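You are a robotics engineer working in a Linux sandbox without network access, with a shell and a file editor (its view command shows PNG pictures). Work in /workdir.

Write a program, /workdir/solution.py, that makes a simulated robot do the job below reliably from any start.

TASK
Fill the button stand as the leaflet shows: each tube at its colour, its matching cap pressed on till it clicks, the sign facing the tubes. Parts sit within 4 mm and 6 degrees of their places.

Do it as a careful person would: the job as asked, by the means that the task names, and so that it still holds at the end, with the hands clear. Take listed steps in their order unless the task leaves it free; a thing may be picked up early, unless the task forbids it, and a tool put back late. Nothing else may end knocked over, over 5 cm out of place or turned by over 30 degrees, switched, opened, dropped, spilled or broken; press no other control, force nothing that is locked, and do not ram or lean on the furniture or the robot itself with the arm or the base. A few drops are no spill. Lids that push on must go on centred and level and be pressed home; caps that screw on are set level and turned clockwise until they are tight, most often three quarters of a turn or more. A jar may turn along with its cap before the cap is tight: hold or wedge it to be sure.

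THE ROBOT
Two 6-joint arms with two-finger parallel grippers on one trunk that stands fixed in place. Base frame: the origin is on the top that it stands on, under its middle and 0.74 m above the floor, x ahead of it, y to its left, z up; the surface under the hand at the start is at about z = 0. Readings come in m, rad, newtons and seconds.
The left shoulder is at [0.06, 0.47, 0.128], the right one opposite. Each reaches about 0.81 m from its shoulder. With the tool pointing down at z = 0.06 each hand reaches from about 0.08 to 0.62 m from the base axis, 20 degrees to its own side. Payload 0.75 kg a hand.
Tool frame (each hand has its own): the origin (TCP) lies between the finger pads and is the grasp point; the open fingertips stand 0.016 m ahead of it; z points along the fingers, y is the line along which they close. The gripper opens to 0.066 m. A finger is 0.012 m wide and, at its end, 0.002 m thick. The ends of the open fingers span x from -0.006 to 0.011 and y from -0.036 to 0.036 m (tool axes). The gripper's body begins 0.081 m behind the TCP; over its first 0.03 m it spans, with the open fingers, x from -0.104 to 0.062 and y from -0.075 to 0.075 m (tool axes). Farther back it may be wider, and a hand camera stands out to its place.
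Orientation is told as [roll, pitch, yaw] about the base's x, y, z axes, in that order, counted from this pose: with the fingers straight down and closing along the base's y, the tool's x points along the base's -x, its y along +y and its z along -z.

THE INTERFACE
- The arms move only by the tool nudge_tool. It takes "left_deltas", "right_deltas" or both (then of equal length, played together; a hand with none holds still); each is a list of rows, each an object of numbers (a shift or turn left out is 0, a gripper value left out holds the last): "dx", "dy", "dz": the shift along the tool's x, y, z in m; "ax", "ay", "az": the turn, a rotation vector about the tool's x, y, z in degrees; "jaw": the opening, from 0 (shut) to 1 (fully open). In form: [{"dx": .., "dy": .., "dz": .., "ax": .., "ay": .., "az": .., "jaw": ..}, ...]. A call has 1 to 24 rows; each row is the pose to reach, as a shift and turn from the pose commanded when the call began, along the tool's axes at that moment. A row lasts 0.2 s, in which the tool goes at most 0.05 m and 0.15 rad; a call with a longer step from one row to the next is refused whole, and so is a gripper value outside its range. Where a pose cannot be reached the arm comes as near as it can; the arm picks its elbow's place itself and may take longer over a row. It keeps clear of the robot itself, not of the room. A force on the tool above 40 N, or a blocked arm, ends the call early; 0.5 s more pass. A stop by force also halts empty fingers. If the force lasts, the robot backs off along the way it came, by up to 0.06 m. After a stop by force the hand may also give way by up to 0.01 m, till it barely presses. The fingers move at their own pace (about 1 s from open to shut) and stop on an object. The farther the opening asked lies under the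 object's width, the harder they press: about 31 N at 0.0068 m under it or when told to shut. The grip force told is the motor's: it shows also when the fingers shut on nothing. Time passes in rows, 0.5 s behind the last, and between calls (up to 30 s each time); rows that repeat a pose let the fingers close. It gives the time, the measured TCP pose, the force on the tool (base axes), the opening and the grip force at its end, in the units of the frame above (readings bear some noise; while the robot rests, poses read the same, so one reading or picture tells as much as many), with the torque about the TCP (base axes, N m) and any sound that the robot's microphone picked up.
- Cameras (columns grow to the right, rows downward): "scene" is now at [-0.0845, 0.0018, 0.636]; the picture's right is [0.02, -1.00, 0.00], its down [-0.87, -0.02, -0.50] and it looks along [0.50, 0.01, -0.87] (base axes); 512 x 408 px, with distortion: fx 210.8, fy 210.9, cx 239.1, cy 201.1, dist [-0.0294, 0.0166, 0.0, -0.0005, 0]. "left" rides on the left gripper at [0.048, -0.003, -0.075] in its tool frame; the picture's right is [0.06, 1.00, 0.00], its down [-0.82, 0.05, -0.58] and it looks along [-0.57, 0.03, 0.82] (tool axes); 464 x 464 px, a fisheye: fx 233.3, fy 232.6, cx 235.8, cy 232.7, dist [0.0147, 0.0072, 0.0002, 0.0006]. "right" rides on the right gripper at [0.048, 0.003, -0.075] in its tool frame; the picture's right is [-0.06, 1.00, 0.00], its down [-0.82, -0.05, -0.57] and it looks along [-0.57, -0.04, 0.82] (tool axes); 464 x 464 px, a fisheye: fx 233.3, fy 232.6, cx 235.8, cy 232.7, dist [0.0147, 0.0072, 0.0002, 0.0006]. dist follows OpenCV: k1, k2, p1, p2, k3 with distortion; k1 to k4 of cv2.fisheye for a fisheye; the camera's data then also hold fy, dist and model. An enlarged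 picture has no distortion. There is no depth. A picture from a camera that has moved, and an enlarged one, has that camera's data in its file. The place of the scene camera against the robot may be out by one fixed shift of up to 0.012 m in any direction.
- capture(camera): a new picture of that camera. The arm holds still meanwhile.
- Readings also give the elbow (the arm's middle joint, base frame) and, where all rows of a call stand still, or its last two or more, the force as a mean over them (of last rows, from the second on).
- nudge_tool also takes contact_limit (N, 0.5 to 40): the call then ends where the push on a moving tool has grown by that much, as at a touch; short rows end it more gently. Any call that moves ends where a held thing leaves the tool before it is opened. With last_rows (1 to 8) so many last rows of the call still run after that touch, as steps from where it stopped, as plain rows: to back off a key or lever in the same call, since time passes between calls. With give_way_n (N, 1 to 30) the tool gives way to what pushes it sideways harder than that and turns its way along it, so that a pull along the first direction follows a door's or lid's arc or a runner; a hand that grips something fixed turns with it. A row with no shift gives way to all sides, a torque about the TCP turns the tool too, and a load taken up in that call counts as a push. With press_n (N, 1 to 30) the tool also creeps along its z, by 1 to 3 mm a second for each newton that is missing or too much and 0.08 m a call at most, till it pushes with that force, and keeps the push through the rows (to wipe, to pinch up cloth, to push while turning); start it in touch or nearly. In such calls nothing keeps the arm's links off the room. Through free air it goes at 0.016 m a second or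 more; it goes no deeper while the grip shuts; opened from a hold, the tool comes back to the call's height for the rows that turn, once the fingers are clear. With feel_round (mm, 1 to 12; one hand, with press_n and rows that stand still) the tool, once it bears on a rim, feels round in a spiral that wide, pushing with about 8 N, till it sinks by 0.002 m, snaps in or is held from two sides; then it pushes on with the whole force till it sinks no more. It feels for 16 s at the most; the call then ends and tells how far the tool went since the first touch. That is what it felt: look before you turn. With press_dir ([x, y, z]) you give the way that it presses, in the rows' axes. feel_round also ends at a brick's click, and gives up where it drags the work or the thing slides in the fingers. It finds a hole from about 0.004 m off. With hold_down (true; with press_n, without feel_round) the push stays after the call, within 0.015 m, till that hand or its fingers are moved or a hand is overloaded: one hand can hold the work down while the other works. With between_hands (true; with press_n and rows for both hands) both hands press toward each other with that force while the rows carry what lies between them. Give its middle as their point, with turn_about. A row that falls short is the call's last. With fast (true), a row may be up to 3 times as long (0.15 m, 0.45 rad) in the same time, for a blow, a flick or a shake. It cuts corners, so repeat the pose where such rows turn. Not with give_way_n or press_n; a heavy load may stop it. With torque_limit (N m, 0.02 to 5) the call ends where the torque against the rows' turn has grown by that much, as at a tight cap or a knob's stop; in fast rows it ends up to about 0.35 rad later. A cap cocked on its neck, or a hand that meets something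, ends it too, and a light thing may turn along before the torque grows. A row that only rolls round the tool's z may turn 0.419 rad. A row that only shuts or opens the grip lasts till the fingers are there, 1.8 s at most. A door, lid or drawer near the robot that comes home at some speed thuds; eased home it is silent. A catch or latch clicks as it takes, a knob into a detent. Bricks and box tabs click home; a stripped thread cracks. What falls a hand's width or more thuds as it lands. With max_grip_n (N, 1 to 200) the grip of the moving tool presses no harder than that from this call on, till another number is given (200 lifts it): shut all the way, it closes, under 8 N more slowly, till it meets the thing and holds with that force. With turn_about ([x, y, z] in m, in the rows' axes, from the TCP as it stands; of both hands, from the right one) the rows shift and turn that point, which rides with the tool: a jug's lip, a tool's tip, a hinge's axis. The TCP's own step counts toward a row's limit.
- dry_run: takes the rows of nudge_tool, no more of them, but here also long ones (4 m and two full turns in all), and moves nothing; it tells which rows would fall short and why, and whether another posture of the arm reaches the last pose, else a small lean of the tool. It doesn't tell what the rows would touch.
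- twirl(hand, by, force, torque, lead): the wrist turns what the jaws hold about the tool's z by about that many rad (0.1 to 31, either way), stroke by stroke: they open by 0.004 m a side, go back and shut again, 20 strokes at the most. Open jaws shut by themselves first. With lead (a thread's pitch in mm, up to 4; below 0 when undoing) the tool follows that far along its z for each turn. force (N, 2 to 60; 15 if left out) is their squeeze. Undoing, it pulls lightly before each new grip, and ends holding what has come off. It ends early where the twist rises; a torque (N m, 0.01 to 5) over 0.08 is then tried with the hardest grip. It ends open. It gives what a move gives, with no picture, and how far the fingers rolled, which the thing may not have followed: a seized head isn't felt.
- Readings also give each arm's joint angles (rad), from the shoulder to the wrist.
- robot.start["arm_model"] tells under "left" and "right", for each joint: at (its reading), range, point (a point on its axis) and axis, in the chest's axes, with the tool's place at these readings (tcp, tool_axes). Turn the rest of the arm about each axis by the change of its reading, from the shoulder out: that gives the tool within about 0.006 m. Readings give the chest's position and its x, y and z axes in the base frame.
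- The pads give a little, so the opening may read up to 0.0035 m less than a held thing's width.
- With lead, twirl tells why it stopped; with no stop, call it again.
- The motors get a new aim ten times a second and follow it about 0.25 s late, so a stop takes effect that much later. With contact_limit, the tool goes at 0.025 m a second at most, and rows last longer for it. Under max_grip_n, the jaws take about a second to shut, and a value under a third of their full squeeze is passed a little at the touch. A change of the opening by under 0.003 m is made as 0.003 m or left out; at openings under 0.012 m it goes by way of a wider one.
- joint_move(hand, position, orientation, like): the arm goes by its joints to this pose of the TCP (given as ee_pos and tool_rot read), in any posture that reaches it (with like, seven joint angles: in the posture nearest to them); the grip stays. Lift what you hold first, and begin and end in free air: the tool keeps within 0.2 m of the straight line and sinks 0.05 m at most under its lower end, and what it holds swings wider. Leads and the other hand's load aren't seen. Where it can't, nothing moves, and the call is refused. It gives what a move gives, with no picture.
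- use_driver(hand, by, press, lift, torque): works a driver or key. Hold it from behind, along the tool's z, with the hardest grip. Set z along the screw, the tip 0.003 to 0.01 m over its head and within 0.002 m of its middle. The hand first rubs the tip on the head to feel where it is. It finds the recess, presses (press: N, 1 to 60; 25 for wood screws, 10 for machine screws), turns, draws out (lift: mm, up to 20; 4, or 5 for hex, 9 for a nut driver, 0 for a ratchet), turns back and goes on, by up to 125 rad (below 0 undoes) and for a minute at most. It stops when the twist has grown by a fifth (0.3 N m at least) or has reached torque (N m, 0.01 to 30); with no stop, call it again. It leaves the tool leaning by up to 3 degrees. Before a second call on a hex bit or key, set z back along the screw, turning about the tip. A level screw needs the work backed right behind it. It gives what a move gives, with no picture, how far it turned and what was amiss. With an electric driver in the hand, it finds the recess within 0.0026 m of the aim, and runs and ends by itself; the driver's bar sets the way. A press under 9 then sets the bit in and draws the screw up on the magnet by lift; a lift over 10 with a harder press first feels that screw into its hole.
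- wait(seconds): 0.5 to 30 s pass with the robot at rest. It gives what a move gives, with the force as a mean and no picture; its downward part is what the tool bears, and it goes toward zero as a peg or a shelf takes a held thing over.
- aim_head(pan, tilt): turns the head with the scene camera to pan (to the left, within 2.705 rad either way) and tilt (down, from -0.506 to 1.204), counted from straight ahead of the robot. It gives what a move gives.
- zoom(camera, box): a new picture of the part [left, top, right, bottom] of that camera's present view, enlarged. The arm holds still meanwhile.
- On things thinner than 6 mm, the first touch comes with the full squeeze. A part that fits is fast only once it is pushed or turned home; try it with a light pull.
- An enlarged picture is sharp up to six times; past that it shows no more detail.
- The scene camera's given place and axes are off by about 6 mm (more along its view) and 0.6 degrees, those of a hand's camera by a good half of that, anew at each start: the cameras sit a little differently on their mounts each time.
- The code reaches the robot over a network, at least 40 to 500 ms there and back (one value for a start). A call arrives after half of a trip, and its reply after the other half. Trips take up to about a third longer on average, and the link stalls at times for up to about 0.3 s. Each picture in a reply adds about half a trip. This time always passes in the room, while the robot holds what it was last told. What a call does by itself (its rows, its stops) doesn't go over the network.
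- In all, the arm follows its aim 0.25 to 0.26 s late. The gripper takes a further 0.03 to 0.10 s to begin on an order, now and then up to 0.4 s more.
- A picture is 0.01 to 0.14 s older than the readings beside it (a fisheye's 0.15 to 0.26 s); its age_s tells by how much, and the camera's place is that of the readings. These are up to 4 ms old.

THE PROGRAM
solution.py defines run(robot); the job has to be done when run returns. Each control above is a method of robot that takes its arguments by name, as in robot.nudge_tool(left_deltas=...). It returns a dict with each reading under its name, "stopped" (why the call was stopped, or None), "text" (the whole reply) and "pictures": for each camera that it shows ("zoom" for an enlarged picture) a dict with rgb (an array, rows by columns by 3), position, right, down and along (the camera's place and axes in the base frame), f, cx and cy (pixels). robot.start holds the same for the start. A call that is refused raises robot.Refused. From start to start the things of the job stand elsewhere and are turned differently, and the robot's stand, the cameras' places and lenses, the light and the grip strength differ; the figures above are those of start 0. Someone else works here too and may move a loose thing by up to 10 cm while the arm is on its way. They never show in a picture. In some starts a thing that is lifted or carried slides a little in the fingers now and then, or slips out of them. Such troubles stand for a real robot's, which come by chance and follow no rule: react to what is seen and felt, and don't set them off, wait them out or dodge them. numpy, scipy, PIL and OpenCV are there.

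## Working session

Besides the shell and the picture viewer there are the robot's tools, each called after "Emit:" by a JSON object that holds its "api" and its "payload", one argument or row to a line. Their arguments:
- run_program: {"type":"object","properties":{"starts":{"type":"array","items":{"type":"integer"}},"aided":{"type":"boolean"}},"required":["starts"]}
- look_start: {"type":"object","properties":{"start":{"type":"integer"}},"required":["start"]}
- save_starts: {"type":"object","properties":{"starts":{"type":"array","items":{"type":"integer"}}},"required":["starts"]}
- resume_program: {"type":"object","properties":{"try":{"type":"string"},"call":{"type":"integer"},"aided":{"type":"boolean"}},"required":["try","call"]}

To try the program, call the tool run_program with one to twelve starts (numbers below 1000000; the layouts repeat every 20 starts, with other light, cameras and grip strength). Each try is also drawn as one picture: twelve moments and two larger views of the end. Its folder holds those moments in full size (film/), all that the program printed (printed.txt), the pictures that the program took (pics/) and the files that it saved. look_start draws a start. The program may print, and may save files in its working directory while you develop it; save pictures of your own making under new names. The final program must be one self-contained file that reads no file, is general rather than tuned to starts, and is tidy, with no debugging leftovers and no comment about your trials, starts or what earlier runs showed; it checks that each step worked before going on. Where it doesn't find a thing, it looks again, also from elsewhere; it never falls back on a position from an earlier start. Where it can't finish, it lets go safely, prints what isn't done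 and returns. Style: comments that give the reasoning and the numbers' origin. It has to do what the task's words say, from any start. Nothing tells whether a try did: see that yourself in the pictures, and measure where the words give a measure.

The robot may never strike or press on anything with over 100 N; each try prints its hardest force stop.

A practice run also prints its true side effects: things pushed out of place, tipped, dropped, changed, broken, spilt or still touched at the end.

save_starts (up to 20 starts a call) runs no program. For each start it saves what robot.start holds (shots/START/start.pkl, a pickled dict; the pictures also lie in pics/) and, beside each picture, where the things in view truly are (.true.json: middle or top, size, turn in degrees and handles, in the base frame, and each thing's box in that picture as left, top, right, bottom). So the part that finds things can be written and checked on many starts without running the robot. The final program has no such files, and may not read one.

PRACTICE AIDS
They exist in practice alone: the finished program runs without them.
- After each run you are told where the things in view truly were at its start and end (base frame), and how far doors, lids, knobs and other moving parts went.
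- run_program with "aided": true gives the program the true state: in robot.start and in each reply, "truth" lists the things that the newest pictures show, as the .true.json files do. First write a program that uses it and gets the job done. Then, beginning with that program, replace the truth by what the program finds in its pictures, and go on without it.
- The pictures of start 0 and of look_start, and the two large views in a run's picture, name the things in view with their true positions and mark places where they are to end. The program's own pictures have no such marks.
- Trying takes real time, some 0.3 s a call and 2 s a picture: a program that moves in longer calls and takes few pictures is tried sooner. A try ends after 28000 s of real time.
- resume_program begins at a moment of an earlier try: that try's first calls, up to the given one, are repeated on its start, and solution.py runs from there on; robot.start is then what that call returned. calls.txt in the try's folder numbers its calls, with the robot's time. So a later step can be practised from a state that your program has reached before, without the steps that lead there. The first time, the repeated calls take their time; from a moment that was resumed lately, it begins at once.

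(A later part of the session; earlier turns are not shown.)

```bash
cd /workdir; cat src/p4_arm.py src/p5_plan.py
```

```text
# ---------------------------------------------------------------- the arms

# Link lengths, the upper arm's offset angle and the joints' ranges, from robot.start["arm_model"]. The wrist is
# kept bent one way only, clear of the straight pose in which its two roll joints line up.
UPPER, FORE, HAND, BEND = 0.306, 0.300, 0.1997, 0.1974
LOWEST = np.array([-2.9, -1.7, 0.1, -2.9, 0.15, -2.95])
HIGHEST = np.array([2.9, 1.17, 3.0, 2.9, 2.12, 2.95])
REACH = 0.594  # from shoulder to wrist, a little short of the straight arm
FLANGE = turn(Y, np.pi / 2)
OPEN = 0.066


class Setback(Exception):
    """A step didn't work; the job looks at the table again and goes on from what it finds."""


def forward(shoulder, q):
    """The tool's pose at the joint angles q, and each joint's place and axis."""
    R = turn(Z, q[0])
    elbow = shoulder + UPPER * R @ turn(Y, q[1] + BEND) @ Z
    joints = [(shoulder, Z), (shoulder, R @ Y), (elbow, R @ Y)]
    R = R @ turn(Y, q[1] + q[2] - np.pi / 2)
    wrist = elbow + FORE * R @ X
    for axis, angle in zip((X, Y, X), q[3:]):
        joints.append((wrist, R @ axis))
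        R = R @ turn(axis, angle)
    return pose(wrist + HAND * R @ X, R @ FLANGE), joints


def wrist_of(T):
    return T[..., :3, 3] - HAND * T[..., :3, 2]


def backward(shoulder, T):
    """The joint angles for the tool's pose, with the elbow up."""
    w = wrist_of(T) - shoulder
    d = np.clip(length(w), 0.05, UPPER + FORE - 1e-5)
    rise = np.arctan2(w[..., 2], length(w[..., :2]))
    lift = np.pi / 2 - rise - np.arccos((UPPER**2 + d * d - FORE**2) / (2 * UPPER * d)) - BEND
    slope = np.arccos((FORE**2 + d * d - UPPER**2) / (2 * FORE * d)) - rise
    M = turn(Y, -slope) @ turn(Z, -bearing(w)) @ T[..., :3, :3] @ FLANGE.T
    return np.stack([bearing(w), lift, slope + np.pi / 2 - lift, np.arctan2(M[..., 1, 0], -M[..., 2, 0]),
                     np.arccos(np.clip(M[..., 0, 0], -1, 1)), np.arctan2(M[..., 0, 1], M[..., 0, 2])], -1)


def finger_edges(eye=None):
    """The outline of the fully open fingertips as the hand's camera sees it, in the tool frame."""
    edges, looks = Edges(), (-LUMA, label_set(BLACK), ~label_set(BLACK, BOARD))
    for side in (-1, 1):
        near, far = np.array([0.0093, 0.0336 * side, 0.016]), np.array([-0.0011, 0.0336 * side, 0.016])
        edges.line(near, far, Z, 0.001, *looks)
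        edges.line(far, far + [-0.0043, 0, -0.025], -X, 0.001, *looks)
        edges.line(near, near + [0.0043, 0.0135 * side, -0.025], X, 0.001, *looks)
    return edges


class Link:
    """The robot's controls, and the newest readings of any reply."""

    def __init__(self, robot):
        self.robot, self.state, self.clicks = robot, dict(robot.start), 0

    def call(self, name, **arguments):
        try:
            reply = getattr(self.robot, name)(**arguments)
        except self.robot.Refused as why:
            raise Setback(f"{name} was refused: {why}") from None
        self.state.update(reply)
        self.clicks += "snap" in reply["text"]
        return reply

    def capture(self, camera):
        return Picture(self.call("capture", camera=camera)["pictures"][camera])

    def zoom(self, camera, whole, points):
        """An enlarged picture of that part of the picture whole in which the points lie."""
        uv = np.clip(whole.project(points), 0, whole.size - 1)
        centre, half = (uv.max(0) + uv.min(0)) / 2, np.maximum(np.ptp(uv, axis=0) / 2, whole.size / 12)
        box = np.r_[np.maximum(centre - half, 0), np.minimum(centre + half, whole.size - 1)]
        pic = Picture(self.call("zoom", camera=camera, box=box.astype(int).tolist())["pictures"]["zoom"], whole.white)
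        pic.T = whole.T
        return pic


class Arm:
    """One arm, with a running estimate of where its hand truly is.

    The readings are out by millimetres and degrees. A Kalman filter explains that by six joint offsets, a shift of
    the whole arm against the scene camera's frame, and a small rest that holds only near where it was seen.
    """

    LOCAL = doubts([1.5] * 3, [0.4] * 3)

    def __init__(self, link, name):
        self.link, self.name = link, name
        start = link.robot.start
        self.shoulder = np.add(start["chest position"], start["arm_model"][name]["point"][1])
        self.bias = np.zeros(14)
        self.cov = np.diag(np.r_[np.array([0.015] * 3 + [0.04] * 3 + [0.008] * 2) ** 2, np.diag(self.LOCAL)])
        self.view = Picture(start["pictures"][name])  # the camera's newest whole picture
        self.mount = inv(self.reading) @ self.view.T
        self.calibrated = False
        self.mishaps = []  # tool poses at which a step failed: another try had better differ
        self.load = self.held = None  # the thing in the fingers, and its pose in the tool frame

    def value(self, key):
        return np.array(self.link.state[f"{self.name}_{key}"])

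    @property
    def reading(self):
        return pose(self.value("ee_pos"), Rotation.from_euler("xyz", self.value("tool_rot")).as_matrix() @ DOWN)

    @property
    def tool(self):
        return self.true(self.reading)

    def true(self, reading):
        q = backward(self.shoulder, reading)
        bend = inv(forward(self.shoulder, q)[0]) @ forward(self.shoulder, q + self.bias[:6])[0]
        return pose([*self.bias[6:8], 0]) @ reading @ bend @ twist(self.bias[8:])

    def to_read(self, T):
        """The reading at which the hand is truly at T, or as near as it gets without locking the elbow."""
        reading = T
        for _ in range(3):
            reading = reading @ inv(self.true(reading)) @ T
            w = wrist_of(reading) - self.shoulder
            reading = pose(unit(w) * min(0, REACH + 0.005 - length(w))) @ reading
        return reading

    def slack(self, T):
        """How far within its reach the arm has the poses T, in metres; 0.1 rad of a joint counts as 0.01 m."""
        shoulder = self.shoulder + [*self.bias[6:8], 0]
        q = backward(shoulder, T)
        return np.minimum(REACH - length(wrist_of(T) - shoulder), 0.1 * np.minimum(q - LOWEST, HIGHEST - q).min(-1))

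    # ------------------------------------------------ seeing

    def look(self):
        self.view = self.link.capture(self.name)
        self.view.T = self.tool @ self.mount
        return self.view

    def zoom(self, points):
        self.view.T = self.tool @ self.mount  # an idle arm creeps a little while the other one works
        return self.link.zoom(self.name, self.view, points)

    def find_fingers(self, pic):
        """Corrects the camera's place on the hand by where it sees the open fingertips."""
        points, _, outward = finger_edges().arrays()[:3]

        def place(x):
            return inv(self.mount) @ twist(x)

        def merit(x):
            return sum(pic.score(place(x), points + 0.002 * side * outward, {BLACK: -0.3 * side}) for side in (-1, 1))

        cov = doubts([3] * 3, [0.3] * 3)
        fit = Fit([(pic, finger_edges, place)], cov, search(merit, cov), (4, 3, 2))
        if fit.share > 0.7:
            self.mount = inv(twist(fit.x)) @ self.mount
            pic.T = self.tool @ self.mount
        return fit.share > 0.7

    def find_itself(self, pic, stand, needed=True):
        """Corrects the estimate of the hand's pose by where its camera sees the stand."""
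        T, joints = forward(self.shoulder, backward(self.shoulder, self.reading) + self.bias[:6])
        R, seen = T[:3, :3], inv(self.tool) @ stand.T
        by_joint = np.array([np.r_[np.cross(axis, T[:3, 3] - point) @ R, axis @ R] for point, axis in joints]).T
        H = np.hstack([by_joint, np.vstack([R.T[:, :2], np.zeros((3, 2))]), np.eye(6)])

        def place(x):
            return inv(twist(x) @ self.mount) @ seen

        for leeway in (0, 3):  # the second time, allowing that the stand has been nudged
            cov = self.cov.copy()
            cov[8:, 8:] += leeway**2 * self.LOCAL
            doubt = H @ cov @ H.T
            fit = best_fit([(pic, stand.edges, place)], doubt, lambda x: stand.merit(pic, place(x)), 0.7)
            if fit.hits >= stand.least_hits and fit.share > 0.3:
                gain = cov @ H.T @ inv(doubt)
                self.bias, self.cov = self.bias + gain @ fit.x, cov - gain @ (doubt - fit.cov) @ gain.T
                pic.T = self.tool @ self.mount
                return True
        if needed:
            raise Setback(f"the {self.name} hand doesn't see the stand where it was")
        return False

    def square_load(self):
        """The jaws centre what they close on, and turn it into the plane of the pads."""
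        grip, up = self.load.GRIP * Z, unit(self.held[:3, 2] * [1, 0, 1])
        across = Y * (np.sign(self.held[1, 1]) if isinstance(self.load, Sign) else 1)
        self.held = pose(apply(self.held, grip) * [1, 0, 1], np.array([np.cross(across, up), across, up]).T) @ pose(-grip)

    # ------------------------------------------------ moving

    def send(self, readings, jaw=None, **options):
        """Runs rows through the readings. They count from where the hand stands, not from its last command,
        so every move also makes good what the soft joints fell short by before."""
        first = base = self.reading
        for k in range(0, len(readings), 24):
            rows = []
            for T in readings[k:k + 24]:
                v = untwist(inv(base) @ T) * np.repeat([1, 180 / np.pi], 3)
                rows.append(dict(zip(("dx", "dy", "dz", "ax", "ay", "az"), v.tolist())))
                if jaw is not None:
                    rows[-1]["jaw"] = float(np.clip(jaw / OPEN, 0, 1))
            reply, base = self.link.call("nudge_tool", **{f"{self.name}_deltas": rows}, **options), T
            if reply["stopped"]:
                break
        way = untwist(inv(first) @ self.reading)
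        keep = np.exp(-(length(way[:3]) + 0.2 * length(way[3:])) / 0.15)
        fade = np.r_[np.ones(8), np.full(6, keep)]
        self.bias, self.cov = self.bias * fade, self.cov * np.outer(fade, fade)
        self.cov[8:, 8:] += (1 - keep**2) * self.LOCAL
        if self.load is not None and self.value("opening") < self.load.least_opening:
            lost, self.load = self.load, None
            raise Setback(f"the {lost.name} left the fingers")
        if reply["stopped"] and "contact_limit" not in options:
            raise Setback(f"the {self.name} arm was stopped: {reply['stopped']}")
        return reply

    def move(self, *poses, step=0.025, **options):
        """Goes through the true poses on straight lines, by at most step (m) a row, easing in and out."""
        knots = [self.reading] + [self.to_read(T) for T in poses]
        ways = [untwist(inv(A) @ B) for A, B in zip(knots, knots[1:])]
        marks = np.cumsum([0] + [max(length(w[:3]) / step, length(w[3:]) / min(0.12, 6 * step), 1e-6) for w in ways])
        n = int(np.ceil(marks[-1])) + (2 if marks[-1] > 2 else 0)
        pace = np.minimum(1, (0.5 + np.minimum(np.arange(n), np.arange(n)[::-1])) / 1.5)
        readings = []
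        for s in np.cumsum(pace) / pace.sum() * marks[-1]:
            k = min(np.searchsorted(marks, s), len(ways)) - 1
            readings.append(knots[k] @ twist(ways[k] * (s - marks[k]) / (marks[k + 1] - marks[k])))
        return self.send(readings, **options)

    def jaws(self, width):
        return self.send([self.reading], width)

    def rise(self, height):
        """Goes straight up. The joints' friction turns round on the way, so a first move may fall well short."""
        goal = raised(self.tool, height)
        for _ in range(3):
            self.move(goal, step=0.008)
            if (goal - self.tool)[2, 3] < 0.004:
                return
        if (goal - self.tool)[2, 3] > 0.02:
            raise Setback(f"the {self.name} hand doesn't come up")

    def settle(self, T, point, tolerance):
        """Brings the point of the tool frame to where the pose T has it, within the tolerance seen from above.

        Friction leaves each joint short on the side it came from. So the hand always ends by the same small loop,
        from above and from one side; the lag is then the same each time, and the next loop makes it good.
        """
        side = np.cross(Z, unit((T[:3, 3] - self.shoulder) * [1, 1, 0]))
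        for _ in range(4):
            self.move(pose(0.012 * Z + 0.008 * side) @ T, raised(T, 0.010), T, step=0.005)
            if length((apply(self.tool, point) - apply(T, point))[:2]) < tolerance:
                break

    def lower(self, depth, force, step=0.003, short=np.inf):
        """Goes straight down by depth, or till it bears on something with that force.

        Joint friction can also end such a move, so it goes on for as long as the hand still sinks. It also goes on
        where it has fallen short by more than short.
        """
        goal = self.tool[2, 3] - depth
        for _ in range(5):
            before = self.tool
            reply = self.move(raised(before, goal - before[2, 3]), step=step, contact_limit=force)
            if before[2, 3] - self.tool[2, 3] < 0.0015 or not (reply["stopped"] or self.tool[2, 3] - goal > short):
                break

# ---------------------------------------------------------------- choosing grips and ways

TABLE = Solid(pose(-0.1 * Z), (2, 2), 0.1)
# The head's mast with its foot, and the posts that the shoulders sit on.
TRUNK = [Solid(pose(), (0.055, 0.055), 0.04, True), Solid(pose(-0.01 * X), (0.04, 0.04), 0.7, True),
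         *(Solid(pose([0.06, y, 0]), (0.055, 0.055), 0.17, True) for y in (-0.47, 0.47))]
# The gripper's body as the robot's data give it, its camera, and the wrist behind it.
BODY = np.concatenate([box_skin([-0.104, -0.075, -0.111], [0.062, 0.075, -0.081], 0.03),
                       box_skin([0.035, -0.02, -0.09], [0.064, 0.02, -0.062], 0.02),
                       box_skin([-0.06, -0.05, -0.23], [0.045, 0.05, -0.14], 0.05)])


def finger_skin(opening):
    """Points on the fingers: wedges that grow by 0.54 mm in thickness and 0.34 mm in width per mm from the tip."""
    return np.array([[PAD[0] + x * (0.006 + 0.17 * back), side * (opening / 2 + y * min(0.002 + 0.54 * back, 0.042)),
                      0.016 - back]
                     for back in (0, 0.01, 0.02, 0.032, 0.045, 0.06, 0.078)
                     for x in (-1, 0, 1) for y in (0, 1) for side in (-1, 1)])


def hand_skin(opening):
    return np.concatenate([finger_skin(opening), BODY])


def hand_solids(T):
    """The fingers, the gripper's body and the wrist of a hand at the tool pose T."""
    return [Solid(T @ pose([x, 0, z]), half, height) for x, z, half, height in (
        (0.004, -0.02, (0.012, 0.035), 0.036), (0.004, -0.081, (0.019, 0.06), 0.061), (0.05, -0.09, (0.015, 0.02), 0.028),
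        (-0.021, -0.111, (0.083, 0.075), 0.03), (-0.008, -0.26, (0.053, 0.05), 0.15))]


def clearance(T, skin, solids):
    """The least distance from the points of the skin, in each of the frames T, to the solids (0.1 m at most)."""
    points, least = apply(T, skin), np.full(len(T), 0.1)
    size = length(skin).max()
    for solid in solids:
        near = solid.distance(T[:, :3, 3]) < size + 0.05
        if near.any():
            least[near] = np.minimum(least[near], solid.distance(points[near]).min(-1))
    return least


def strain(margin, ample):
    """A cost that is zero for an ample margin, one for none, and infinite below that."""
    return np.where(margin < 0, np.inf, np.maximum(0, 1 - margin / ample) ** 2)


def table_costs(tools):
    """The hand works with its jaws level, and its body over the table."""
    lowest = (tools[..., 2, :3] @ BODY.T).min(-1) + tools[..., 2, 3]
    return np.where(np.abs(tools[..., 2, 1]) < 0.13, strain(lowest - 0.005, 0.025), np.inf)


def stance_costs(arm, tools, rise, opening, solids, give):
    """How ill the arm can stand at each of the tool poses, and rise straight up from there by that much."""
    costs = table_costs(tools) + strain(np.minimum(arm.slack(tools), arm.slack(raised(tools, rise))) + give, 0.05)
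    able = np.isfinite(costs)
    if able.any():
        skin, T = hand_skin(opening), tools[able]
        gap = np.min([clearance(raised(T, h), skin, solids) for h in (0, rise / 2, rise)], 0)
        roll = backward(arm.shoulder, T)[:, [3, 5]]
        costs[able] += 2 * strain(gap - 0.003 + give, 0.015) + 0.03 * np.sum(roll**2, 1)
        for M in arm.mishaps:
            apart = length((T - M)[:, :2, 3]) / 0.03 + np.linalg.norm((T - M)[:, :3, :3], axis=(1, 2)) / 0.5
            costs[able] += np.exp(-apart**2)
    return costs


def best_stances(arm, thing, T, grips, rise, opening, solids, give=0):
    """For each grip, the cost and the tool pose of the best turn in which the arm has the thing at T."""
    tools = T @ thing.turns @ inv(grips)[:, None]
    costs = stance_costs(arm, tools.reshape(-1, 4, 4), rise, opening, solids, give).reshape(tools.shape[:2])
    return costs.min(1), tools[np.arange(len(grips)), costs.argmin(1)]


def chart(arm, T):
    """A tool pose as the wrist's bearing, distance and height from the shoulder, and the tool's heading and tilt.

    Straight lines in these terms stay within reach, and keep a held thing upright.
    """
    w, heading = wrist_of(T) - arm.shoulder, bearing(T[:3, 1]) - np.pi / 2
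    return np.array([bearing(w), length(w[:2]), w[2], wrap(heading - bearing(w)),
                     np.arctan2(T[:3, 2] @ radial(heading), -T[2, 2])])


def unchart(arm, c):
    R = attitude(c[:, 0] + c[:, 3], c[:, 4])
    return pose(arm.shoulder + c[:, 1:2] * radial(c[:, 0]) + c[:, 2:3] * Z + HAND * R[..., 2], R)


def ways(arm, ends, seed, n=400):
    """Random ways over two corners between the ends, shortest first: their tool poses, and how far along each lies."""
    rng = np.random.default_rng(seed)
    detours = rng.uniform([-0.35, -0.2, 0, -1.2, -0.3], [0.35, 0.08, 0.22, 1.2, 0.1], (n, 2, 5))
    detours *= rng.random((n, 2, 5)) < [0.35, 0.55, 0.9, 0.15, 0.1]  # most ways only rise and draw in
    detours[:n // 8, :, [0, 3, 4]] = detours[0] = 0
    corners = np.concatenate([np.tile(ends[:1], (n, 1, 1)), ends + detours, np.tile(ends[1:], (n, 1, 1))], 1)
    legs = length(np.diff(corners, axis=1) * [0.45, 1, 1, 0.1, 0.2]) + 1e-6  # angles count by their usual levers
    for k in np.argsort(legs.sum(1)):
        marks = np.r_[0, np.cumsum(legs[k])]
        along = np.linspace(0, marks[-1], int(marks[-1] / 0.015) + 2)
        yield unchart(arm, np.stack([np.interp(along, marks, c) for c in corners[k].T], 1)), along


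def find_way(arm, goal, skin, solids, margin=0.025):
    """Tool poses that lead to the goal: the shortest way that keeps the margin, or else keeps half of it.

    Toward its ends, which may lie closer to things than that, the margin tapers off.
    """
    ends = np.array([chart(arm, arm.tool), chart(arm, goal)])
    end_tools = unchart(arm, ends)
    end_gaps, end_slack = clearance(end_tools, skin, solids) - 0.003, min(0, arm.slack(end_tools).min() - 0.001)
    best, best_spare = None, -margin / 2
    for seed in range(8):
        for tools, along in ways(arm, ends, seed):
            if arm.slack(tools).min() >= end_slack:
                need = np.minimum(margin, np.minimum(end_gaps[0] + 0.15 * along, end_gaps[1] + 0.15 * along[::-1]))
                spare = (clearance(tools, skin, solids) - need).min()
                if spare > best_spare:
                    best, best_spare = tools, spare
                if spare >= 0:
                    break
        if best is not None:
            return [*best[1:-1], goal]
    raise Setback(f"the {arm.name} arm has no free way")
```

```bash
cd /workdir; cat src/p6_table.py
```

```text
# ---------------------------------------------------------------- what lies where

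# Places all over the part of the table that the hands reach, in random order.
PLACES = np.random.default_rng(0).permutation(np.mgrid[-0.05:0.7:0.003, -0.55:0.55:0.003, 0:1].reshape(3, -1).T)


def places_near(point, radius):
    return PLACES[length((PLACES - point)[:, :2]) < radius]


def refine(pic, merit, T, cov):
    """The merit of the best pose near T, and that pose; cov holds in a level frame."""
    about = upright(T, T[2, 3])

    def merits(x):
        return merit(pic, inv(pic.T) @ nudged(T, x, about))

    x = search(merits, cov, 5, 150)
    return merits(x[None])[0], nudged(T, x, about)


def best_match(pic, merit, mask, seen_at, frames, cov, places=PLACES, tries=300):
    """Tries a thing in each of the frames at those places over which, at the height seen_at, the mask is set."""
    places = places[pic.look_up(mask, pic.project(places + seen_at * Z), False)][:tries]
    if not len(places):
        return -np.inf, None
    T = (pose(places)[:, None] @ frames).reshape(-1, 4, 4)
    return best_of(refine(pic, merit, T[k], cov) for k in np.argsort(-merit(pic, inv(pic.T) @ T))[:4])


def best_of(finds):
    return max(finds, key=lambda find: find[0])


class Table:
    """The things of the job and the obstacles, as the pictures last showed them."""

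    def __init__(self, link):
        self.link, self.stand, self.leaflet, self.sign = link, Stand(), Leaflet(), Sign()
        self.tubes, self.caps = [Tube(c) for c in range(4)], [Cap(c) for c in range(4)]
        self.parts = [*self.tubes, *self.caps, self.sign]
        self.holder, self.correction, self.whole = [], None, None

    def solids(self, *without):
        things = [thing for thing in (self.stand, self.leaflet, *self.parts) if thing not in without]
        return TRUNK + self.holder + [solid for thing in things if thing.T is not None for solid in thing.solids()]

    def place(self, part):
        """The pose in which the part is to end."""
        stand = self.stand
        if part is self.sign:
            return stand.T @ pose(stand.SLOT - part.SEAT * Z)
        foot = stand.hole(part.colour) - stand.HOLE_DEPTH * Z
        return stand.T @ pose(foot + (Tube.HEIGHT - Cap.SEAT) * Z if isinstance(part, Cap) else foot)

    def is_near_place(self, part):
        return length((part.T - self.place(part) @ part.berths)[:, :3, 3]).min() < 0.012

    def survey(self, in_hand):
        """Finds everything with the scene camera. A part that doesn't show is left without a pose."""
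        self.whole = whole = self.link.capture("scene")
        if self.correction is None:
            self.find_stand(whole)
        whole.T = self.correction @ whole.T
        self.follow_stand(whole)
        foot = (whole.pale[:-3] > 1.1) & (whole.pale[:-3] > whole.pale[3:] + 0.12)
        merit, T = best_match(whole, self.leaflet.merit, foot, 0, turns_at(0, np.radians(np.arange(-130, -45, 3))),
                              doubts([25, 6, 0], [0, 0, 2]), PLACES[np.abs(PLACES[:, 1]) < 0.4])
        if merit > self.leaflet.least_merit:
            self.leaflet.T = T
        pictures = [self.link.zoom("scene", whole, box_skin([0.05, y, 0], [0.58, y + 0.5, 0.05], 1))
                    for y in (-0.04, -0.46)]
        for part in self.parts:
            if part in in_hand:
                part.T = None
            elif not part.done:  # the tall sign may reach out of the enlarged pictures
                self.spot(part, [whole, *pictures] if part is self.sign else pictures)
        sign = self.sign
        if sign.T is not None and not sign.done:
            self.orient_sign(self.link.zoom("scene", whole, apply(sign.T, sign.SURROUND)))

    def rough_stand(self, whole):
        """The stand's rough pose, from a search of the whole table, and an enlarged picture of it."""
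        stand = self.stand
        _, T = best_match(whole, stand.merit, whole.labels == WOOD, stand.HEIGHT, turns_at(stand.HEIGHT, around(48)),
                          doubts([6, 6, 0], [0, 0, 3]))
        if T is None:
            raise Setback("the stand doesn't show")
        return T, self.link.zoom("scene", whole, apply(T, stand.SURROUND))

    def find_stand(self, whole):
        """The stand lies level and its size is known, so the first sight of it also corrects the camera's pose."""
        stand = self.stand
        T, close = self.rough_stand(whole)
        _, T = refine(close, stand.merit, T, doubts([3, 3, 8], [0, 0, 1.5]))
        marks = close.label_at(close.project(apply(T, stand.MARKS))).tolist()
        if sorted(marks) != [RED, YELLOW, GREEN, BLUE]:
            raise Setback("the stand's colour marks don't show")
        stand.colours = marks
        seen = stand.align([close], T, doubts([5, 5, 8], [0.6, 0.6, 2]))
        if seen is None:
            raise Setback("the stand doesn't show")
        stand.T = upright(seen, stand.HEIGHT)
        self.correction = stand.T @ inv(seen)

    def follow_stand(self, whole):
        """Looks for the stand where it was, else anywhere; what is in it has moved along."""
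        stand, cov = self.stand, doubts([4, 4, 0.5], [0, 0, 2])
        seen = stand.align([self.link.zoom("scene", whole, apply(stand.T, stand.SURROUND))], stand.T, cov)
        if seen is None:
            T, close = self.rough_stand(whole)
            seen = stand.align([close], T, cov)
        if seen is None:
            raise Setback("the stand doesn't show")
        T = upright(seen, stand.HEIGHT)
        for part in self.parts:
            if part.done:
                part.T = T @ inv(stand.T) @ part.T
        stand.T = T

    def levels(self, places):
        """Sorts places into those on the open table and those on the stand, each with its height."""
        on_stand = np.all(np.abs(apply(inv(self.stand.T), places)[:, :2]) < self.stand.HALF + 0.005, -1)
        on_table = ~on_stand
        if self.leaflet.T is not None:
            x, y, _ = apply(inv(self.leaflet.T), places).T
            on_table &= (np.abs(x) > self.leaflet.HALF + 0.03) | (y < -0.01)
        return (0, places[on_table]), (self.stand.HEIGHT, places[on_stand])

    def spot(self, part, pictures, places=PLACES):
        """Seeks a part in the pictures: in its place, else upright at one of the places, else fallen."""
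        cov = doubts([3, 3, 3], [1, 3, 0]) if part is self.sign else doubts([3, 3, 0], [0, 0, 0])
        berths = self.place(part) @ part.berths
        merit, T = best_of(refine(pic, part.far_merit, berth, cov) for pic in pictures for berth in berths)
        if merit < part.least_merit or length((T - berths)[:, :2, 3]).min() > 0.008:
            spot_upright = self.spot_sign if part is self.sign else self.spot_round
            merit, T = best_of(spot_upright(part, pic, places) for pic in pictures)
            if part is not self.sign and merit < part.sure_merit:
                merit, T = best_of([(merit, T), *(find for pic in pictures for find in self.spot_fallen(part, pic, places))])
        part.T = T if merit >= part.least_merit else None

    def spot_sign(self, sign, pic, places):
        return best_of(best_match(pic, sign.far_merit, np.isin(pic.labels, face), 0.095, turns_at(sign.IN_HOLDER, around(36)),
                                  doubts([10, 10, 0], [0, 0, 6]), self.levels(places)[0][1])
                       for face in ([BOARD], [SHADE, HOLLOW]))

    def spot_round(self, part, pic, places):
        return best_of(best_match(pic, part.far_merit, pic.labels == part.colour, level + part.TOP, pose(level * Z)[None],
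                                  doubts([3, 3, 0], [0, 0, 0]), some) for level, some in self.levels(places))

    def spot_fallen(self, part, pic, places):
        """The best finds for each way and level that the part may have fallen to, clear of the other things.

        Its colour tells less now, so its outline has to show too.
        """
        for level, free in self.levels(places):
            for solid in self.solids(part):
                free = free[solid.distance(free + (level + 0.015) * Z) > 0.007]
            for rest in part.rests[1:]:
                merit, T = best_match(pic, part.merit, part.clues(pic), level + 0.018, raised(rest, level),
                                      part.doubt(rest[0], 3, 1), free, 1000)
                if T is not None and tumbles(T) == 1:
                    ways = nudged(T, np.outer(around(2), np.eye(6)[5]), pose(part.middle(T)))
                    merit, T = best_of(refine(pic, part.merit, way, part.doubt(T, mm, 1)) for way in ways for mm in (3, 10))
                if merit >= part.least_merit and part.align([pic], T, part.doubt(T, 3, 2.5), share=part.FALLEN_SHARE) is not None:
                    yield merit, T

    def orient_sign(self, pic):
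        sign = self.sign
        seen = sign.align([pic], sign.T, doubts([6, 10, 3], [1, 0.5, 4]))
        if self.is_near_place(sign):
            sign.T = sign.T if seen is None else seen
        else:
            sign.T = upright(sign.T if seen is None else seen, sign.IN_HOLDER)
            self.holder = [Solid(upright(sign.T, 0), (0.08, 0.03), 0.03)]
```

```bash
cd /workdir; sed -n 1,270p src/p7_job.py
```

```text
# ---------------------------------------------------------------- the job

class Job:
    def __init__(self, robot):
        self.link = Link(robot)
        self.arms = [Arm(self.link, "left"), Arm(self.link, "right")]
        self.table = Table(self.link)

    def run(self):
        table = self.table
        self.attempt("head", self.link.call, "aim_head", pan=0, tilt=1.0)
        for step in (table.tubes, table.caps, [table.sign]):  # the leaflet's order
            for part in step * 3:  # a part that is hemmed in may be free once its neighbours are gone
                if not part.done and (not isinstance(part, Cap) or table.tubes[part.colour].done):
                    self.finish(part)
        self.free_hands()
        for arm in self.arms:
            self.attempt(arm.name + " arm", self.park, arm)
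        left = [part.name for part in table.parts if not part.done]
        print("Not done: " + ", ".join(left) if left else "All tubes, caps and the sign are in place.")

    def attempt(self, subject, step, *arguments, **named):
        try:
            step(*arguments, **named)
        except Setback as why:
            print(f"{subject}: {why}")
            for arm in self.arms:
                arm.mishaps.append(arm.tool)

    def finish(self, part):
        self.free_hands(but=part)
        for _ in range(5):
            if not part.done:
                self.attempt(part.name, self.work_on, part)

    def free_hands(self, but=None):
        """What wouldn't go in is set down on the table."""
        for arm in self.arms * 3:
            if arm.load not in (None, but):
                self.attempt(arm.load.name, self.set_down, arm, arm.load)

    def work_on(self, part):
        """Goes on with the part from wherever it is now: on the table, in a hand, or in its place but not home."""
        self.survey()
        for arm in self.arms:
            if arm.load is part:  # after a setback a new grip may do better, but the sign can't stand on the table
                return (self.deliver if isinstance(part, Sign) else self.set_down)(arm, part)
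        if isinstance(part, Sign) and (part.T is None or self.table.is_near_place(part)):
            self.post_watcher(self.arms[0])
            if self.check_sign(self.arms[1]):
                return
        self.locate(part)
        in_place = self.table.is_near_place(part)
        if isinstance(part, Cap) and part.clicked:  # it is fast on its tube
            self.table.tubes[part.colour].done = in_place
            if not in_place:
                raise Setback("it has left the stand along with its tube")
        _, arm, tool = self.best_grip(part, part.T)
        if arm is None:
            _, arm, tool = self.best_grip(part, part.T, 0.005)
        if arm is None:
            raise Setback("neither hand can get at it")
        self.park(self.other(arm))
        held = self.approach(arm, part, tool)
        if in_place and isinstance(part, RoundPart) and part.clicked and self.check(arm, part, part.T):
            return
        self.grasp(arm, part, held)
        if in_place and isinstance(part, Cap):
            return self.press_home(arm, part)
        arm.rise(part.RISE)
        self.deliver(arm, part)

    def survey(self):
        for arm in self.arms:
            self.park(arm)
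        self.table.survey([arm.load for arm in self.arms])
        if not all(arm.calibrated for arm in self.arms):
            self.calibrate(next(arm for arm in self.arms if not arm.calibrated))
            self.survey()

    def locate(self, part):
        if part.T is not None and tumbles(part.T):
            self.inspect(part)
        if part.T is None:
            self.seek(part)

    def seek(self, part):
        """Looks for a part that the scene camera doesn't show, with the hands' cameras from several places."""
        for x, y in ((0.3, 0.22), (0.3, -0.22), (0.45, 0.1), (0.45, -0.1), (0.15, 0.15), (0.15, -0.15), (0.35, 0.42), (0.35, -0.42)):
            arm = self.arms[y < 0]
            try:
                self.park(self.other(arm))
                pic = self.vantage(arm, np.array([x, y, 0]), 0, 0.3)
                self.table.spot(part, [pic], places_near([x, y, 0], 0.18))
                if part.T is not None and tumbles(part.T):
                    self.inspect(part)
                elif part.T is not None:  # behind the fingers it is easily misjudged, so its edges have to fit too
                    part.T = part.align([pic], part.T, part.doubt(part.T, 6, 1), share=0.3)
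            except Setback:
                continue
            if part.T is not None:
                return
        raise Setback("no camera shows it")

    def inspect(self, part):
        """Takes a close, slanting look along a fallen part: from afar its two ends look alike."""
        headings = bearing(part.T[:3, 2]) + (around(2)[:, None] + [-0.6, 0, 0.6]).ravel()
        tools = np.array([pose(part.middle(part.T), attitude(heading, tilt)) @ pose(-back * Z)
                          for heading in headings for tilt in (0.35, 0.6) for back in (0.1, 0.14, 0.18)])
        costs = np.array([stance_costs(arm, tools, 0, OPEN, self.table.solids(), -0.01) for arm in self.arms])
        costs += 3 * length(tools[:, :3, 3] - part.middle(part.T)) - np.abs(tools[:, :3, 2] @ part.T[:3, 2])
        if np.isfinite(costs.min()):
            k, n = np.unravel_index(costs.argmin(), costs.shape)
            self.park(self.other(self.arms[k]))
            self.travel(self.arms[k], tools[n], OPEN)
            self.table.spot(part, [self.arms[k].look()], places_near(part.middle(part.T), 0.06))

    def other(self, arm):
        return self.arms[1 - self.arms.index(arm)]

    # ------------------------------------------------ getting about

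    def travel(self, arm, goal, jaw=None):
        skin = hand_skin(max(arm.value("opening"), jaw or 0))
        if arm.load is not None:
            skin = np.concatenate([skin, apply(arm.held, arm.load.skin())])
        solids = [TABLE, *self.table.solids(arm.load), *hand_solids(self.other(arm).tool)]
        if clearance(arm.tool[None], skin, solids)[0] < 0.003:
            arm.rise(0.045)
        arm.move(*find_way(arm, goal, skin, solids), jaw=jaw)

    def park(self, arm, heading=0, tilt=0):
        """Puts the hand high in front of its shoulder, out of the scene camera's way."""
        if arm.load is not None:
            tilt = max(0, chart(arm, arm.tool)[4])
        goal = unchart(arm, np.array([[-0.13 * np.sign(arm.shoulder[1]), 0.22, 0.34, heading, tilt]]))[0]
        if length((arm.tool - goal)[:3, 3]) > 0.04:
            self.travel(arm, goal, OPEN if arm.load is None else None)

    def vantage(self, arm, point, swing, tilt, jaw=None):
        """Brings the hand to where its camera looks down on the point from about 0.25 m."""
        way = bearing(point - arm.shoulder)
        tools = np.array([pose(point * [1, 1, 0] - back * radial(way) + height * Z, attitude(way + swing, tilt))
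                          for back in np.arange(0.03, 0.25, 0.03) for height in (0.2, 0.24)])
        able = (arm.slack(tools) > 0.015) & (clearance(tools, hand_skin(OPEN), self.table.solids()) > 0.035)
        if not able.any():
            raise Setback(f"the {arm.name} hand has nowhere to look from")
        self.travel(arm, tools[able.argmax()], jaw)
        return arm.look()

    def calibrate(self, arm):
        """Finds the camera's place on the hand, then the arm's errors from sights of the stand in several poses."""
        stand, fingers_found = self.table.stand, False
        for swing, tilt in ((0, 0.1), (0.7, 0.3), (-0.6, 0.2)):
            pic = self.vantage(arm, stand.T[:3, 3], swing, tilt, OPEN)
            fingers_found = fingers_found or arm.find_fingers(pic)
            if fingers_found or swing < 0:
                arm.find_itself(pic, stand)
        arm.calibrated = True

    # ------------------------------------------------ taking things

    def placings(self, arm, part, grips, give=0):
        """For each grip, the cost and the tool pose of putting the part in its place with this arm."""
        table = self.table
        solids = table.solids(part, table.tubes[part.colour]) if isinstance(part, Cap) else table.solids(part)
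        costs, tools = best_stances(arm, part, table.place(part), grips, part.ENTRY, part.WIDTH + 0.01, solids, give)
        if isinstance(part, Sign):  # the hand needs room to tip the board either way
            slack = np.min([arm.slack(raised(tools, part.SEAT) @ pose(axes=turn(Y, tip))) for tip in (-0.2, 0.2)], 0)
            costs = costs + np.minimum(strain(slack + 0.01, 0.025), 2)
        return costs, tools

    def takeovers(self, taker, sign, holds):
        """For each way that one hand may hold the sign, the cost and the grip by which the other best takes over."""
        grips, costs = sign.grips(pose())
        costs = costs + self.placings(taker, sign, grips)[0]
        best = np.argsort(costs)[:40]
        tools, skin = inv(grips[best]), hand_skin(sign.WIDTH + sign.GAPE)
        gaps = np.array([np.min([clearance(raised(tools, h), skin, hand_solids(inv(held))) for h in (-sign.RISE, 0, sign.RISE)], 0)
                         for held in holds])
        total = costs[best] + 2 * strain(gaps - 0.012, 0.035)
        return total.min(1), grips[best][total.argmin(1)]

    def best_grip(self, part, T, give=0):
        """The cost, arm and tool pose of taking the part at T, best so that this arm can also put it in."""
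        grips, costs = part.grips(T)
        options = [(np.inf, None, None)]
        for arm in self.arms:
            picks, tools = best_stances(arm, part, T, grips, part.RISE, part.WIDTH + part.GAPE, self.table.solids(part), give)
            able = np.isfinite(picks)
            if able.any():
                total = (costs + picks)[able]
                if not tumbles(T):
                    passing = 1.2 + self.takeovers(self.other(arm), part, grips[able])[0] if isinstance(part, Sign) else 5
                    total += np.minimum(self.placings(arm, part, grips[able])[0], passing)
                options.append((total.min(), arm, tools[able][total.argmin()]))
        return min(options, key=lambda option: option[0])

    def approach(self, arm, part, tool):
        """Brings the open hand over the tool pose, and gives the part's pose in that frame: the grip to be taken."""
        self.travel(arm, raised(tool, part.RISE), part.WIDTH + part.GAPE)
        return inv(tool) @ part.T

    def grasp(self, arm, part, held):
        """Takes that grip on the part, as the hand's own camera now shows it."""
        expected, doubt = part.T, 12 if tumbles(part.T) else 6  # in mm; a slanting look tells the place less well
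        cov = part.doubt(expected, doubt, 2.5)
        for _ in range(4):
            seen = part.align([arm.look()], expected, cov)
            if seen is None and isinstance(part, Sign):  # edge on over its wooden holder it may not stand out
                seen = part.align([self.link.zoom("scene", self.table.whole, apply(expected, part.SURROUND))], expected, cov)
            if seen is None or length((seen - expected)[:3, 3]) > 0.004 * doubt:
                raise Setback("it isn't where it was")
            part.T, tool = seen, seen @ inv(held)
            if length((arm.tool - tool)[:2, 3]) < 0.0015:
                break
            arm.settle(raised(tool, part.RISE), PAD, 0.001)
        arm.lower(arm.tool[2, 3] - tool[2, 3], 6, 0.005, 0.003)
        # The fingers close only on what is between them: it may have been moved at the last moment.
        if isinstance(part, RoundPart) and not tumbles(part.T):
            seen = part.align([arm.look()], part.T, part.doubt(part.T, 2.5, 2))
        if seen is None or np.any(np.abs(apply(inv(arm.tool) @ seen @ inv(held), PAD) - PAD) > 0.006):
            arm.rise(part.RISE)
            raise Setback("it isn't between the fingers")
        arm.held = inv(arm.tool) @ seen
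        arm.jaws(0)
        if not part.least_opening < arm.value("opening") < part.WIDTH + 0.003:
            self.let_go(arm, part)
            raise Setback("the fingers didn't close on it")
        arm.load, part.T = part, None
        arm.square_load()

    def see_load(self, arm, pictures, sideways=1):
        """Measures how the load sits in the fingers, and tells whether that worked. It can slide and pivot only in
        the plane of the pads; sideways (mm) is the doubt across them."""
        part = arm.load
        pivots = np.outer(np.radians(part.PIVOTS), np.eye(6)[4])
        covs = [doubts([2.5 * leeway, sideways, 3 * leeway], np.multiply(part.SWAY, [1, leeway, 1])) for leeway in (1, 3)]
        seen = part.surest(pictures, [part.align(pictures, arm.tool @ arm.held, cov, arm.tool @ pose(PAD), pivots) for cov in covs])
        if seen is not None:
            arm.held = inv(arm.tool) @ seen
        return seen is not None

    def let_go(self, arm, part):
        """Opens as wide as the neighbours allow, for a cap can cling to a finger that has pressed it, and rises."""
        if arm.load is part and self.other(arm).load is not part:
            part.T = arm.tool @ arm.held
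        arm.load = None
        widths = np.minimum(OPEN, max(part.WIDTH, arm.value("opening")) + part.GAPE * np.linspace(0.5, 1, 7))
        solids = self.table.solids(part)
        arm.jaws(max((w for w in widths if clearance(arm.tool[None], finger_skin(w), solids)[0] > 0.004), default=widths[0]))
        arm.rise(part.RISE)

    # ------------------------------------------------ putting things in

    def deliver(self, arm, part):
        costs, tools = self.placings(arm, part, arm.held[None], 0.005)
        if isinstance(part, Sign):
            takeover, grip = self.takeovers(self.other(arm), part, arm.held[None])
            if costs[0] > 1.2 + takeover[0]:
                arm = self.hand_over(arm, part, grip[0])
            return self.put_sign(arm, part, self.table.place(part))
        if not (np.isfinite(costs[0]) and part.is_handy(arm.held)):
            return self.set_down(arm, part)
        self.travel(arm, raised(tools[0], part.ENTRY))
        (self.put_tube if isinstance(part, Tube) else self.put_cap)(arm, part, tools[0] @ arm.held)

    def sight(self, arm, needed=True):
```

```bash
cd /workdir; sed -n 271,510p src/p7_job.py
```

```text
        """Measures where the load is against the stand.

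        For a tube or a cap the hand's own picture tells that. The sign hides its slot from there, so it is watched
        by the scene camera and the free hand, which look across each other.
        """
        if isinstance(arm.load, Sign):
            arm.find_itself(arm.look(), self.table.stand, needed=False)
            if not self.see_load(arm, self.outside_views(arm, arm.tool @ arm.held), 1.5) and needed:
                raise Setback("no camera shows its face")
            return arm.square_load()
        pic = arm.look()
        arm.find_itself(pic, self.table.stand, needed)
        self.see_load(arm, [pic])
        return pic

    def outside_views(self, arm, T):
        points = apply(T, Sign.SURROUND)
        return [self.link.zoom("scene", self.table.whole, points), self.other(arm).zoom(points)]

    def hover(self, arm, T, point=np.zeros(3), tolerance=0.0009):
        """Brings the load to the pose T, till the camera shows its point right over where that belongs."""
        for _ in range(4):
            arm.settle(T @ inv(arm.held), apply(arm.held, point), 0.0007)
            self.sight(arm, needed=False)
            if length((apply(arm.tool @ arm.held, point) - apply(T, point))[:2]) < tolerance:
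                break

    def height_over(self, arm, T, point=np.zeros(3)):
        return (apply(arm.tool @ arm.held, point) - apply(T, point))[2]

    def put_tube(self, arm, tube, place):
        for _ in range(3):
            self.sight(arm)
            self.hover(arm, raised(place, tube.SEAT + 0.01))
            arm.lower(self.height_over(arm, place) + 0.012, 8)
            if self.height_over(arm, place) < 0.008:
                self.let_go(arm, tube)
                if not self.check(arm, tube, place):
                    raise Setback("it isn't seen in its hole")
                return
            print(f"{tube.name}: it met the hole's rim")
            arm.rise(0.03)
        raise Setback("it doesn't go into its hole")

    def check(self, arm, part, near):
        """A part counts as done once the hand, which has let go of it, sees its top where that belongs.

        A tube that is all the way down its hole stands flat on the bottom, within the 2 mm of play that it has.
        """
        pic, place, stand = arm.look(), self.table.place(part), self.table.stand
        arm.find_itself(pic, stand, needed=False)
        seen = part.align([pic], upright(near, place[2, 3]), doubts([2.5, 2.5, 2.5], [0.5, 0.5, 0]))
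        if seen is not None:
            off = apply(seen, part.pivot) - apply(place, part.pivot)
            print(f"{part.name} is off by", np.round(off * 1000, 1))
            part.T, part.done = seen, length(off[:2]) < 0.006 and abs(off[2]) < 0.005
        if part.done:
            stand.filled[part.colour] = apply(inv(stand.T) @ place, part.pivot)[2]
        return part.done

    def put_cap(self, arm, cap, place):
        tube = self.table.tubes[cap.colour]
        for _ in range(2):
            seen = tube.align([self.sight(arm)], self.table.place(tube), doubts([2, 2, 0.7], [1, 1, 0]))
            if seen is None:
                raise Setback("its tube doesn't show")
            aim = pose([*apply(seen, tube.HEIGHT * Z)[:2], place[2, 3]], place[:3, :3])
            self.hover(arm, raised(aim, cap.SEAT + 0.009))
            clicks = self.link.clicks
            arm.lower(self.height_over(arm, aim) + 0.012, 4)
            cap.clicked = self.link.clicks > clicks
            if cap.clicked or self.height_over(arm, aim) < 0.007:
                return self.press_home(arm, cap)
            print(f"{cap.name}: it met the tube's rim")
            arm.rise(cap.ENTRY - self.height_over(arm, aim))
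        raise Setback("it doesn't go onto its tube")

    def press_home(self, arm, cap):
        """Presses the cap down, harder each time, till it clicks. A stop on force also takes the push off again."""
        clicks = self.link.clicks
        for force in (8, 12, 16):
            if not cap.clicked:
                arm.lower(0.06, force)
                cap.clicked = self.link.clicks > clicks
        self.let_go(arm, cap)
        if not cap.clicked:
            raise Setback("it didn't click")
        if not self.check(arm, cap, cap.T):
            raise Setback("it isn't seen on its tube")

    def free_spot(self, arm, part):
        """A pose on the table in which the hand can leave its load, as upright as the grip allows and easy to take
        up again; best within reach of the arm that is to put it in."""
        solids, grips = self.table.solids(part), part.grips(pose())[0]
        taker = min(self.arms, key=lambda taker: self.placings(taker, part, grips)[0].min() + (taker is not arm))
        spots = pose([[x, y, 0] for x in np.arange(0.12, 0.5, 0.035) for y in np.arange(-0.35, 0.36, 0.035)])
        farthest = np.max([length(spots[:, :2, 3] - a.shoulder[:2]) for a in (arm, taker)], 0)
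        crowding = 3 * strain(clearance(spots, part.skin(), solids) - 0.01, 0.06) + 10 * np.maximum(0, farthest - 0.5)
        for rest in part.rests:
            options = []
            for k in np.argsort(crowding)[:40]:
                tools = (spots[k] @ rest[:, None] @ part.turns @ inv(arm.held)).reshape(-1, 4, 4)
                costs = crowding[k] + stance_costs(arm, tools, part.RISE, part.WIDTH + 0.01, solids, 0)
                options.append((costs.min(), tools[costs.argmin()] @ arm.held))
            options = sorted((option for option in options if np.isfinite(option[0])), key=lambda option: option[0])
            for batch in (options[:8], options[8:20]):
                totals = [cost + self.best_grip(part, T)[0] for cost, T in batch]
                if np.isfinite(totals).any():
                    return batch[np.argmin(totals)][1]
        raise Setback("there is no spot to set it down")

    def set_down(self, arm, part):
        spot = self.free_spot(arm, part)
        self.travel(arm, raised(spot, part.RISE) @ inv(arm.held))
        self.see_load(arm, [arm.look()])
        arm.square_load()
        arm.settle(raised(spot, 0.015) @ inv(arm.held), PAD, 0.003)
        arm.lower(self.height_over(arm, spot) + 0.01, 4)
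        self.let_go(arm, part)

    # ------------------------------------------------ the sign

    def hand_over(self, giver, sign, grip):
        """The sign can't stand on the table, so it goes from hand to hand in the air. Gives the arm that has it."""
        taker, solids = self.other(giver), self.table.solids(sign)
        spots = (pose([[x, y, z] for x in (0.22, 0.3, 0.38) for y in (-0.12, 0, 0.12) for z in (0.05, 0.14)])[:, None]
                 @ turns_at(0, around(16))).reshape(-1, 4, 4)
        costs = strain(clearance(spots, sign.skin(), solids) - 0.02, 0.03)
        for arm, held in ((giver, giver.held), (taker, grip)):
            costs += stance_costs(arm, spots @ inv(held), sign.RISE, sign.WIDTH + sign.GAPE, solids, -0.01)
        if not np.isfinite(costs.min()):
            raise Setback("the hands have nowhere to meet")
        spot = spots[costs.argmin()]
        self.travel(giver, spot @ inv(giver.held))
        self.see_load(giver, [self.link.zoom("scene", self.table.whole, apply(spot, sign.SURROUND))], 3)
        giver.square_load()
        giver.move(spot @ inv(giver.held), step=0.005)
        sign.T = giver.tool @ giver.held
        self.grasp(taker, sign, self.approach(taker, sign, sign.T @ inv(grip)))
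        self.let_go(giver, sign)
        self.park(giver)
        return taker

    def post_watcher(self, arm):
        """Turns the parked hand toward the stand, and finds just where its camera is."""
        stand = self.table.stand
        self.park(arm, wrap(bearing(stand.T[:3, 3] - arm.shoulder - 0.22 * X) + 0.13 * np.sign(arm.shoulder[1])), 0.7)
        arm.look()
        arm.find_itself(arm.zoom(apply(stand.T, stand.SURROUND)), stand)

    def put_sign(self, arm, sign, place):
        """The slot leaves under a millimetre all round, and a level board that misses it jams. So one corner goes in
        first, well inside the slot's end, and swings against that end; from there the board sinks along its side."""
        self.post_watcher(self.other(arm))
        self.travel(arm, raised(place, sign.ENTRY) @ inv(arm.held))
        self.sight(arm)
        mouth, first = raised(place, sign.SEAT), 1 if wrist_of(inv(arm.held))[0] > 0 else -1
        for side in (first, -first) * 2:  # a miss turns the board in the pads; the other corner then turns the hand back
            if self.enter_corner(arm, sign, mouth, side):
                break
            arm.rise(0.02)
        else:
            raise Setback("its corner doesn't find the slot")
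        arm.move(*self.guides(arm, (sign.tipped(mouth, side, 4, 0, -0.016), -3 * side),
                              (sign.tipped(mouth, side, 2, 0, -sign.SEAT), -5 * side)), step=0.002)
        self.sight(arm, needed=False)  # if it doesn't show now, the hand's own height tells how deep it has gone
        note("print", "corners %s %s" % (np.sort(-apply(inv(mouth) @ arm.tool @ arm.held, sign.CORNERS)[:, 2]).round(4), np.round(untwist(inv(mouth) @ arm.tool @ arm.held) * np.repeat([1e3, 57.3], 3), 1)))
        shallow, deep = np.sort(-apply(inv(mouth) @ arm.tool @ arm.held, sign.CORNERS)[:, 2])
        if deep < 0.01:
            raise Setback("its corner came out of the slot")
        if shallow < 0.005:  # jammed; it stands by itself, and a new grip undoes its turn in the pads
            self.work_into(arm, raised(arm.tool, 0.004))
        else:
            if shallow < 0.018:
                arm.move(*self.guides(arm, (place, 0)), step=0.002)
                self.sight(arm, needed=False)
            # It drops the last bit. Pressed down or sideways, it would spring over and lean on the slot's wall.
            for _ in range(2):
                arm.move(raised(place, 0.002) @ inv(arm.held), step=0.002, contact_limit=5)
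        self.let_go(arm, sign)
        self.park(arm)
        if not self.check_sign(arm):
            raise Setback("it isn't seen down in its slot")

    def enter_corner(self, arm, sign, mouth, side):
        """Brings the corner on that side into the slot and against its end. Tells whether it is in."""
        corner = side * sign.HALF * X
        self.hover(arm, sign.tipped(mouth, side, 11, 0.014, 0.005), corner, 0.001)
        # The corner weaves across the slot as it comes down (mm). Friction takes some 5 mm off each way.
        level = raised(arm.tool, -self.height_over(arm, mouth, corner))
        weave = ((0, 4), (6, 6), (-6, 8), (7, 9), (-5, 10), (0, 11))
        arm.move(*[pose(0.001 * (across * mouth[:3, 1] - down * Z)) @ level for across, down in weave], step=0.002)
        for swings in range(4):
            self.sight(arm)
            note("print", "corners %s %s" % (np.sort(-apply(inv(mouth) @ arm.tool @ arm.held, sign.CORNERS)[:, 2]).round(4), np.round(untwist(inv(mouth) @ arm.tool @ arm.held) * np.repeat([1e3, 57.3], 3), 1)))
            x, _, z = apply(inv(mouth) @ arm.tool @ arm.held, corner)
            if z > -0.004 or side * x > sign.HALF - 0.004 or swings == 3:
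                return z <= -0.004
            # Tipped by under 8 degrees, the board fits into the slot's length. At 7 the other corner is 17 mm higher.
            against = sign.tipped(mouth, side, 7, 0, np.clip(z, -0.013, -0.007))
            self.work_into(arm, *self.guides(arm, (against, -3 * side)))

    def guides(self, arm, *steps):
        """Tool poses that bring the sign to poses within its own plane: across that, the slot knows best.

        With each pose comes a further turn of the hand about the pads (degrees). The board slips in them as on a
        stiff hinge, and so stays pressed against the slot's end.
        """
        now, hinge = arm.tool @ arm.held, apply(inv(arm.held), PAD)
        return [now @ twist(untwist(inv(now) @ T) * [1, 0, 1, 0, 1, 0]) @ pose(hinge, turn(Y, np.radians(push)))
                @ pose(-hinge) @ inv(arm.held) for T, push in steps]

    def work_into(self, arm, T):
        """Goes to the tool pose, and again while friction leaves it short in the plane of the pads."""
        for _ in range(4):
            arm.move(T, step=0.002)
            off = untwist(inv(T) @ arm.tool)
            if length(off[[0, 2]]) < 0.002 and abs(off[4]) < 0.02:
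                break

    def check_sign(self, arm):
        """Both its lower corners have to be down; a corner that has missed the slot stands 26 mm higher."""
        sign = self.table.sign
        place = self.table.place(sign)
        pictures = self.outside_views(arm, place)
        seen = sign.surest(pictures, [sign.align(pictures, berth, doubts([3, 2, 2], [2, 2, 1])) for berth in place @ sign.berths])
        print("end", seen is not None and np.round(untwist(inv(place) @ seen) * np.repeat([1e3, 57.3], 3), 1))
        if seen is not None:
            sign.T, sign.done = seen, apply(inv(place) @ seen, sign.CORNERS)[:, 2].max() < 0.007
        return sign.done


def run(robot):
    Job(robot).run()
```

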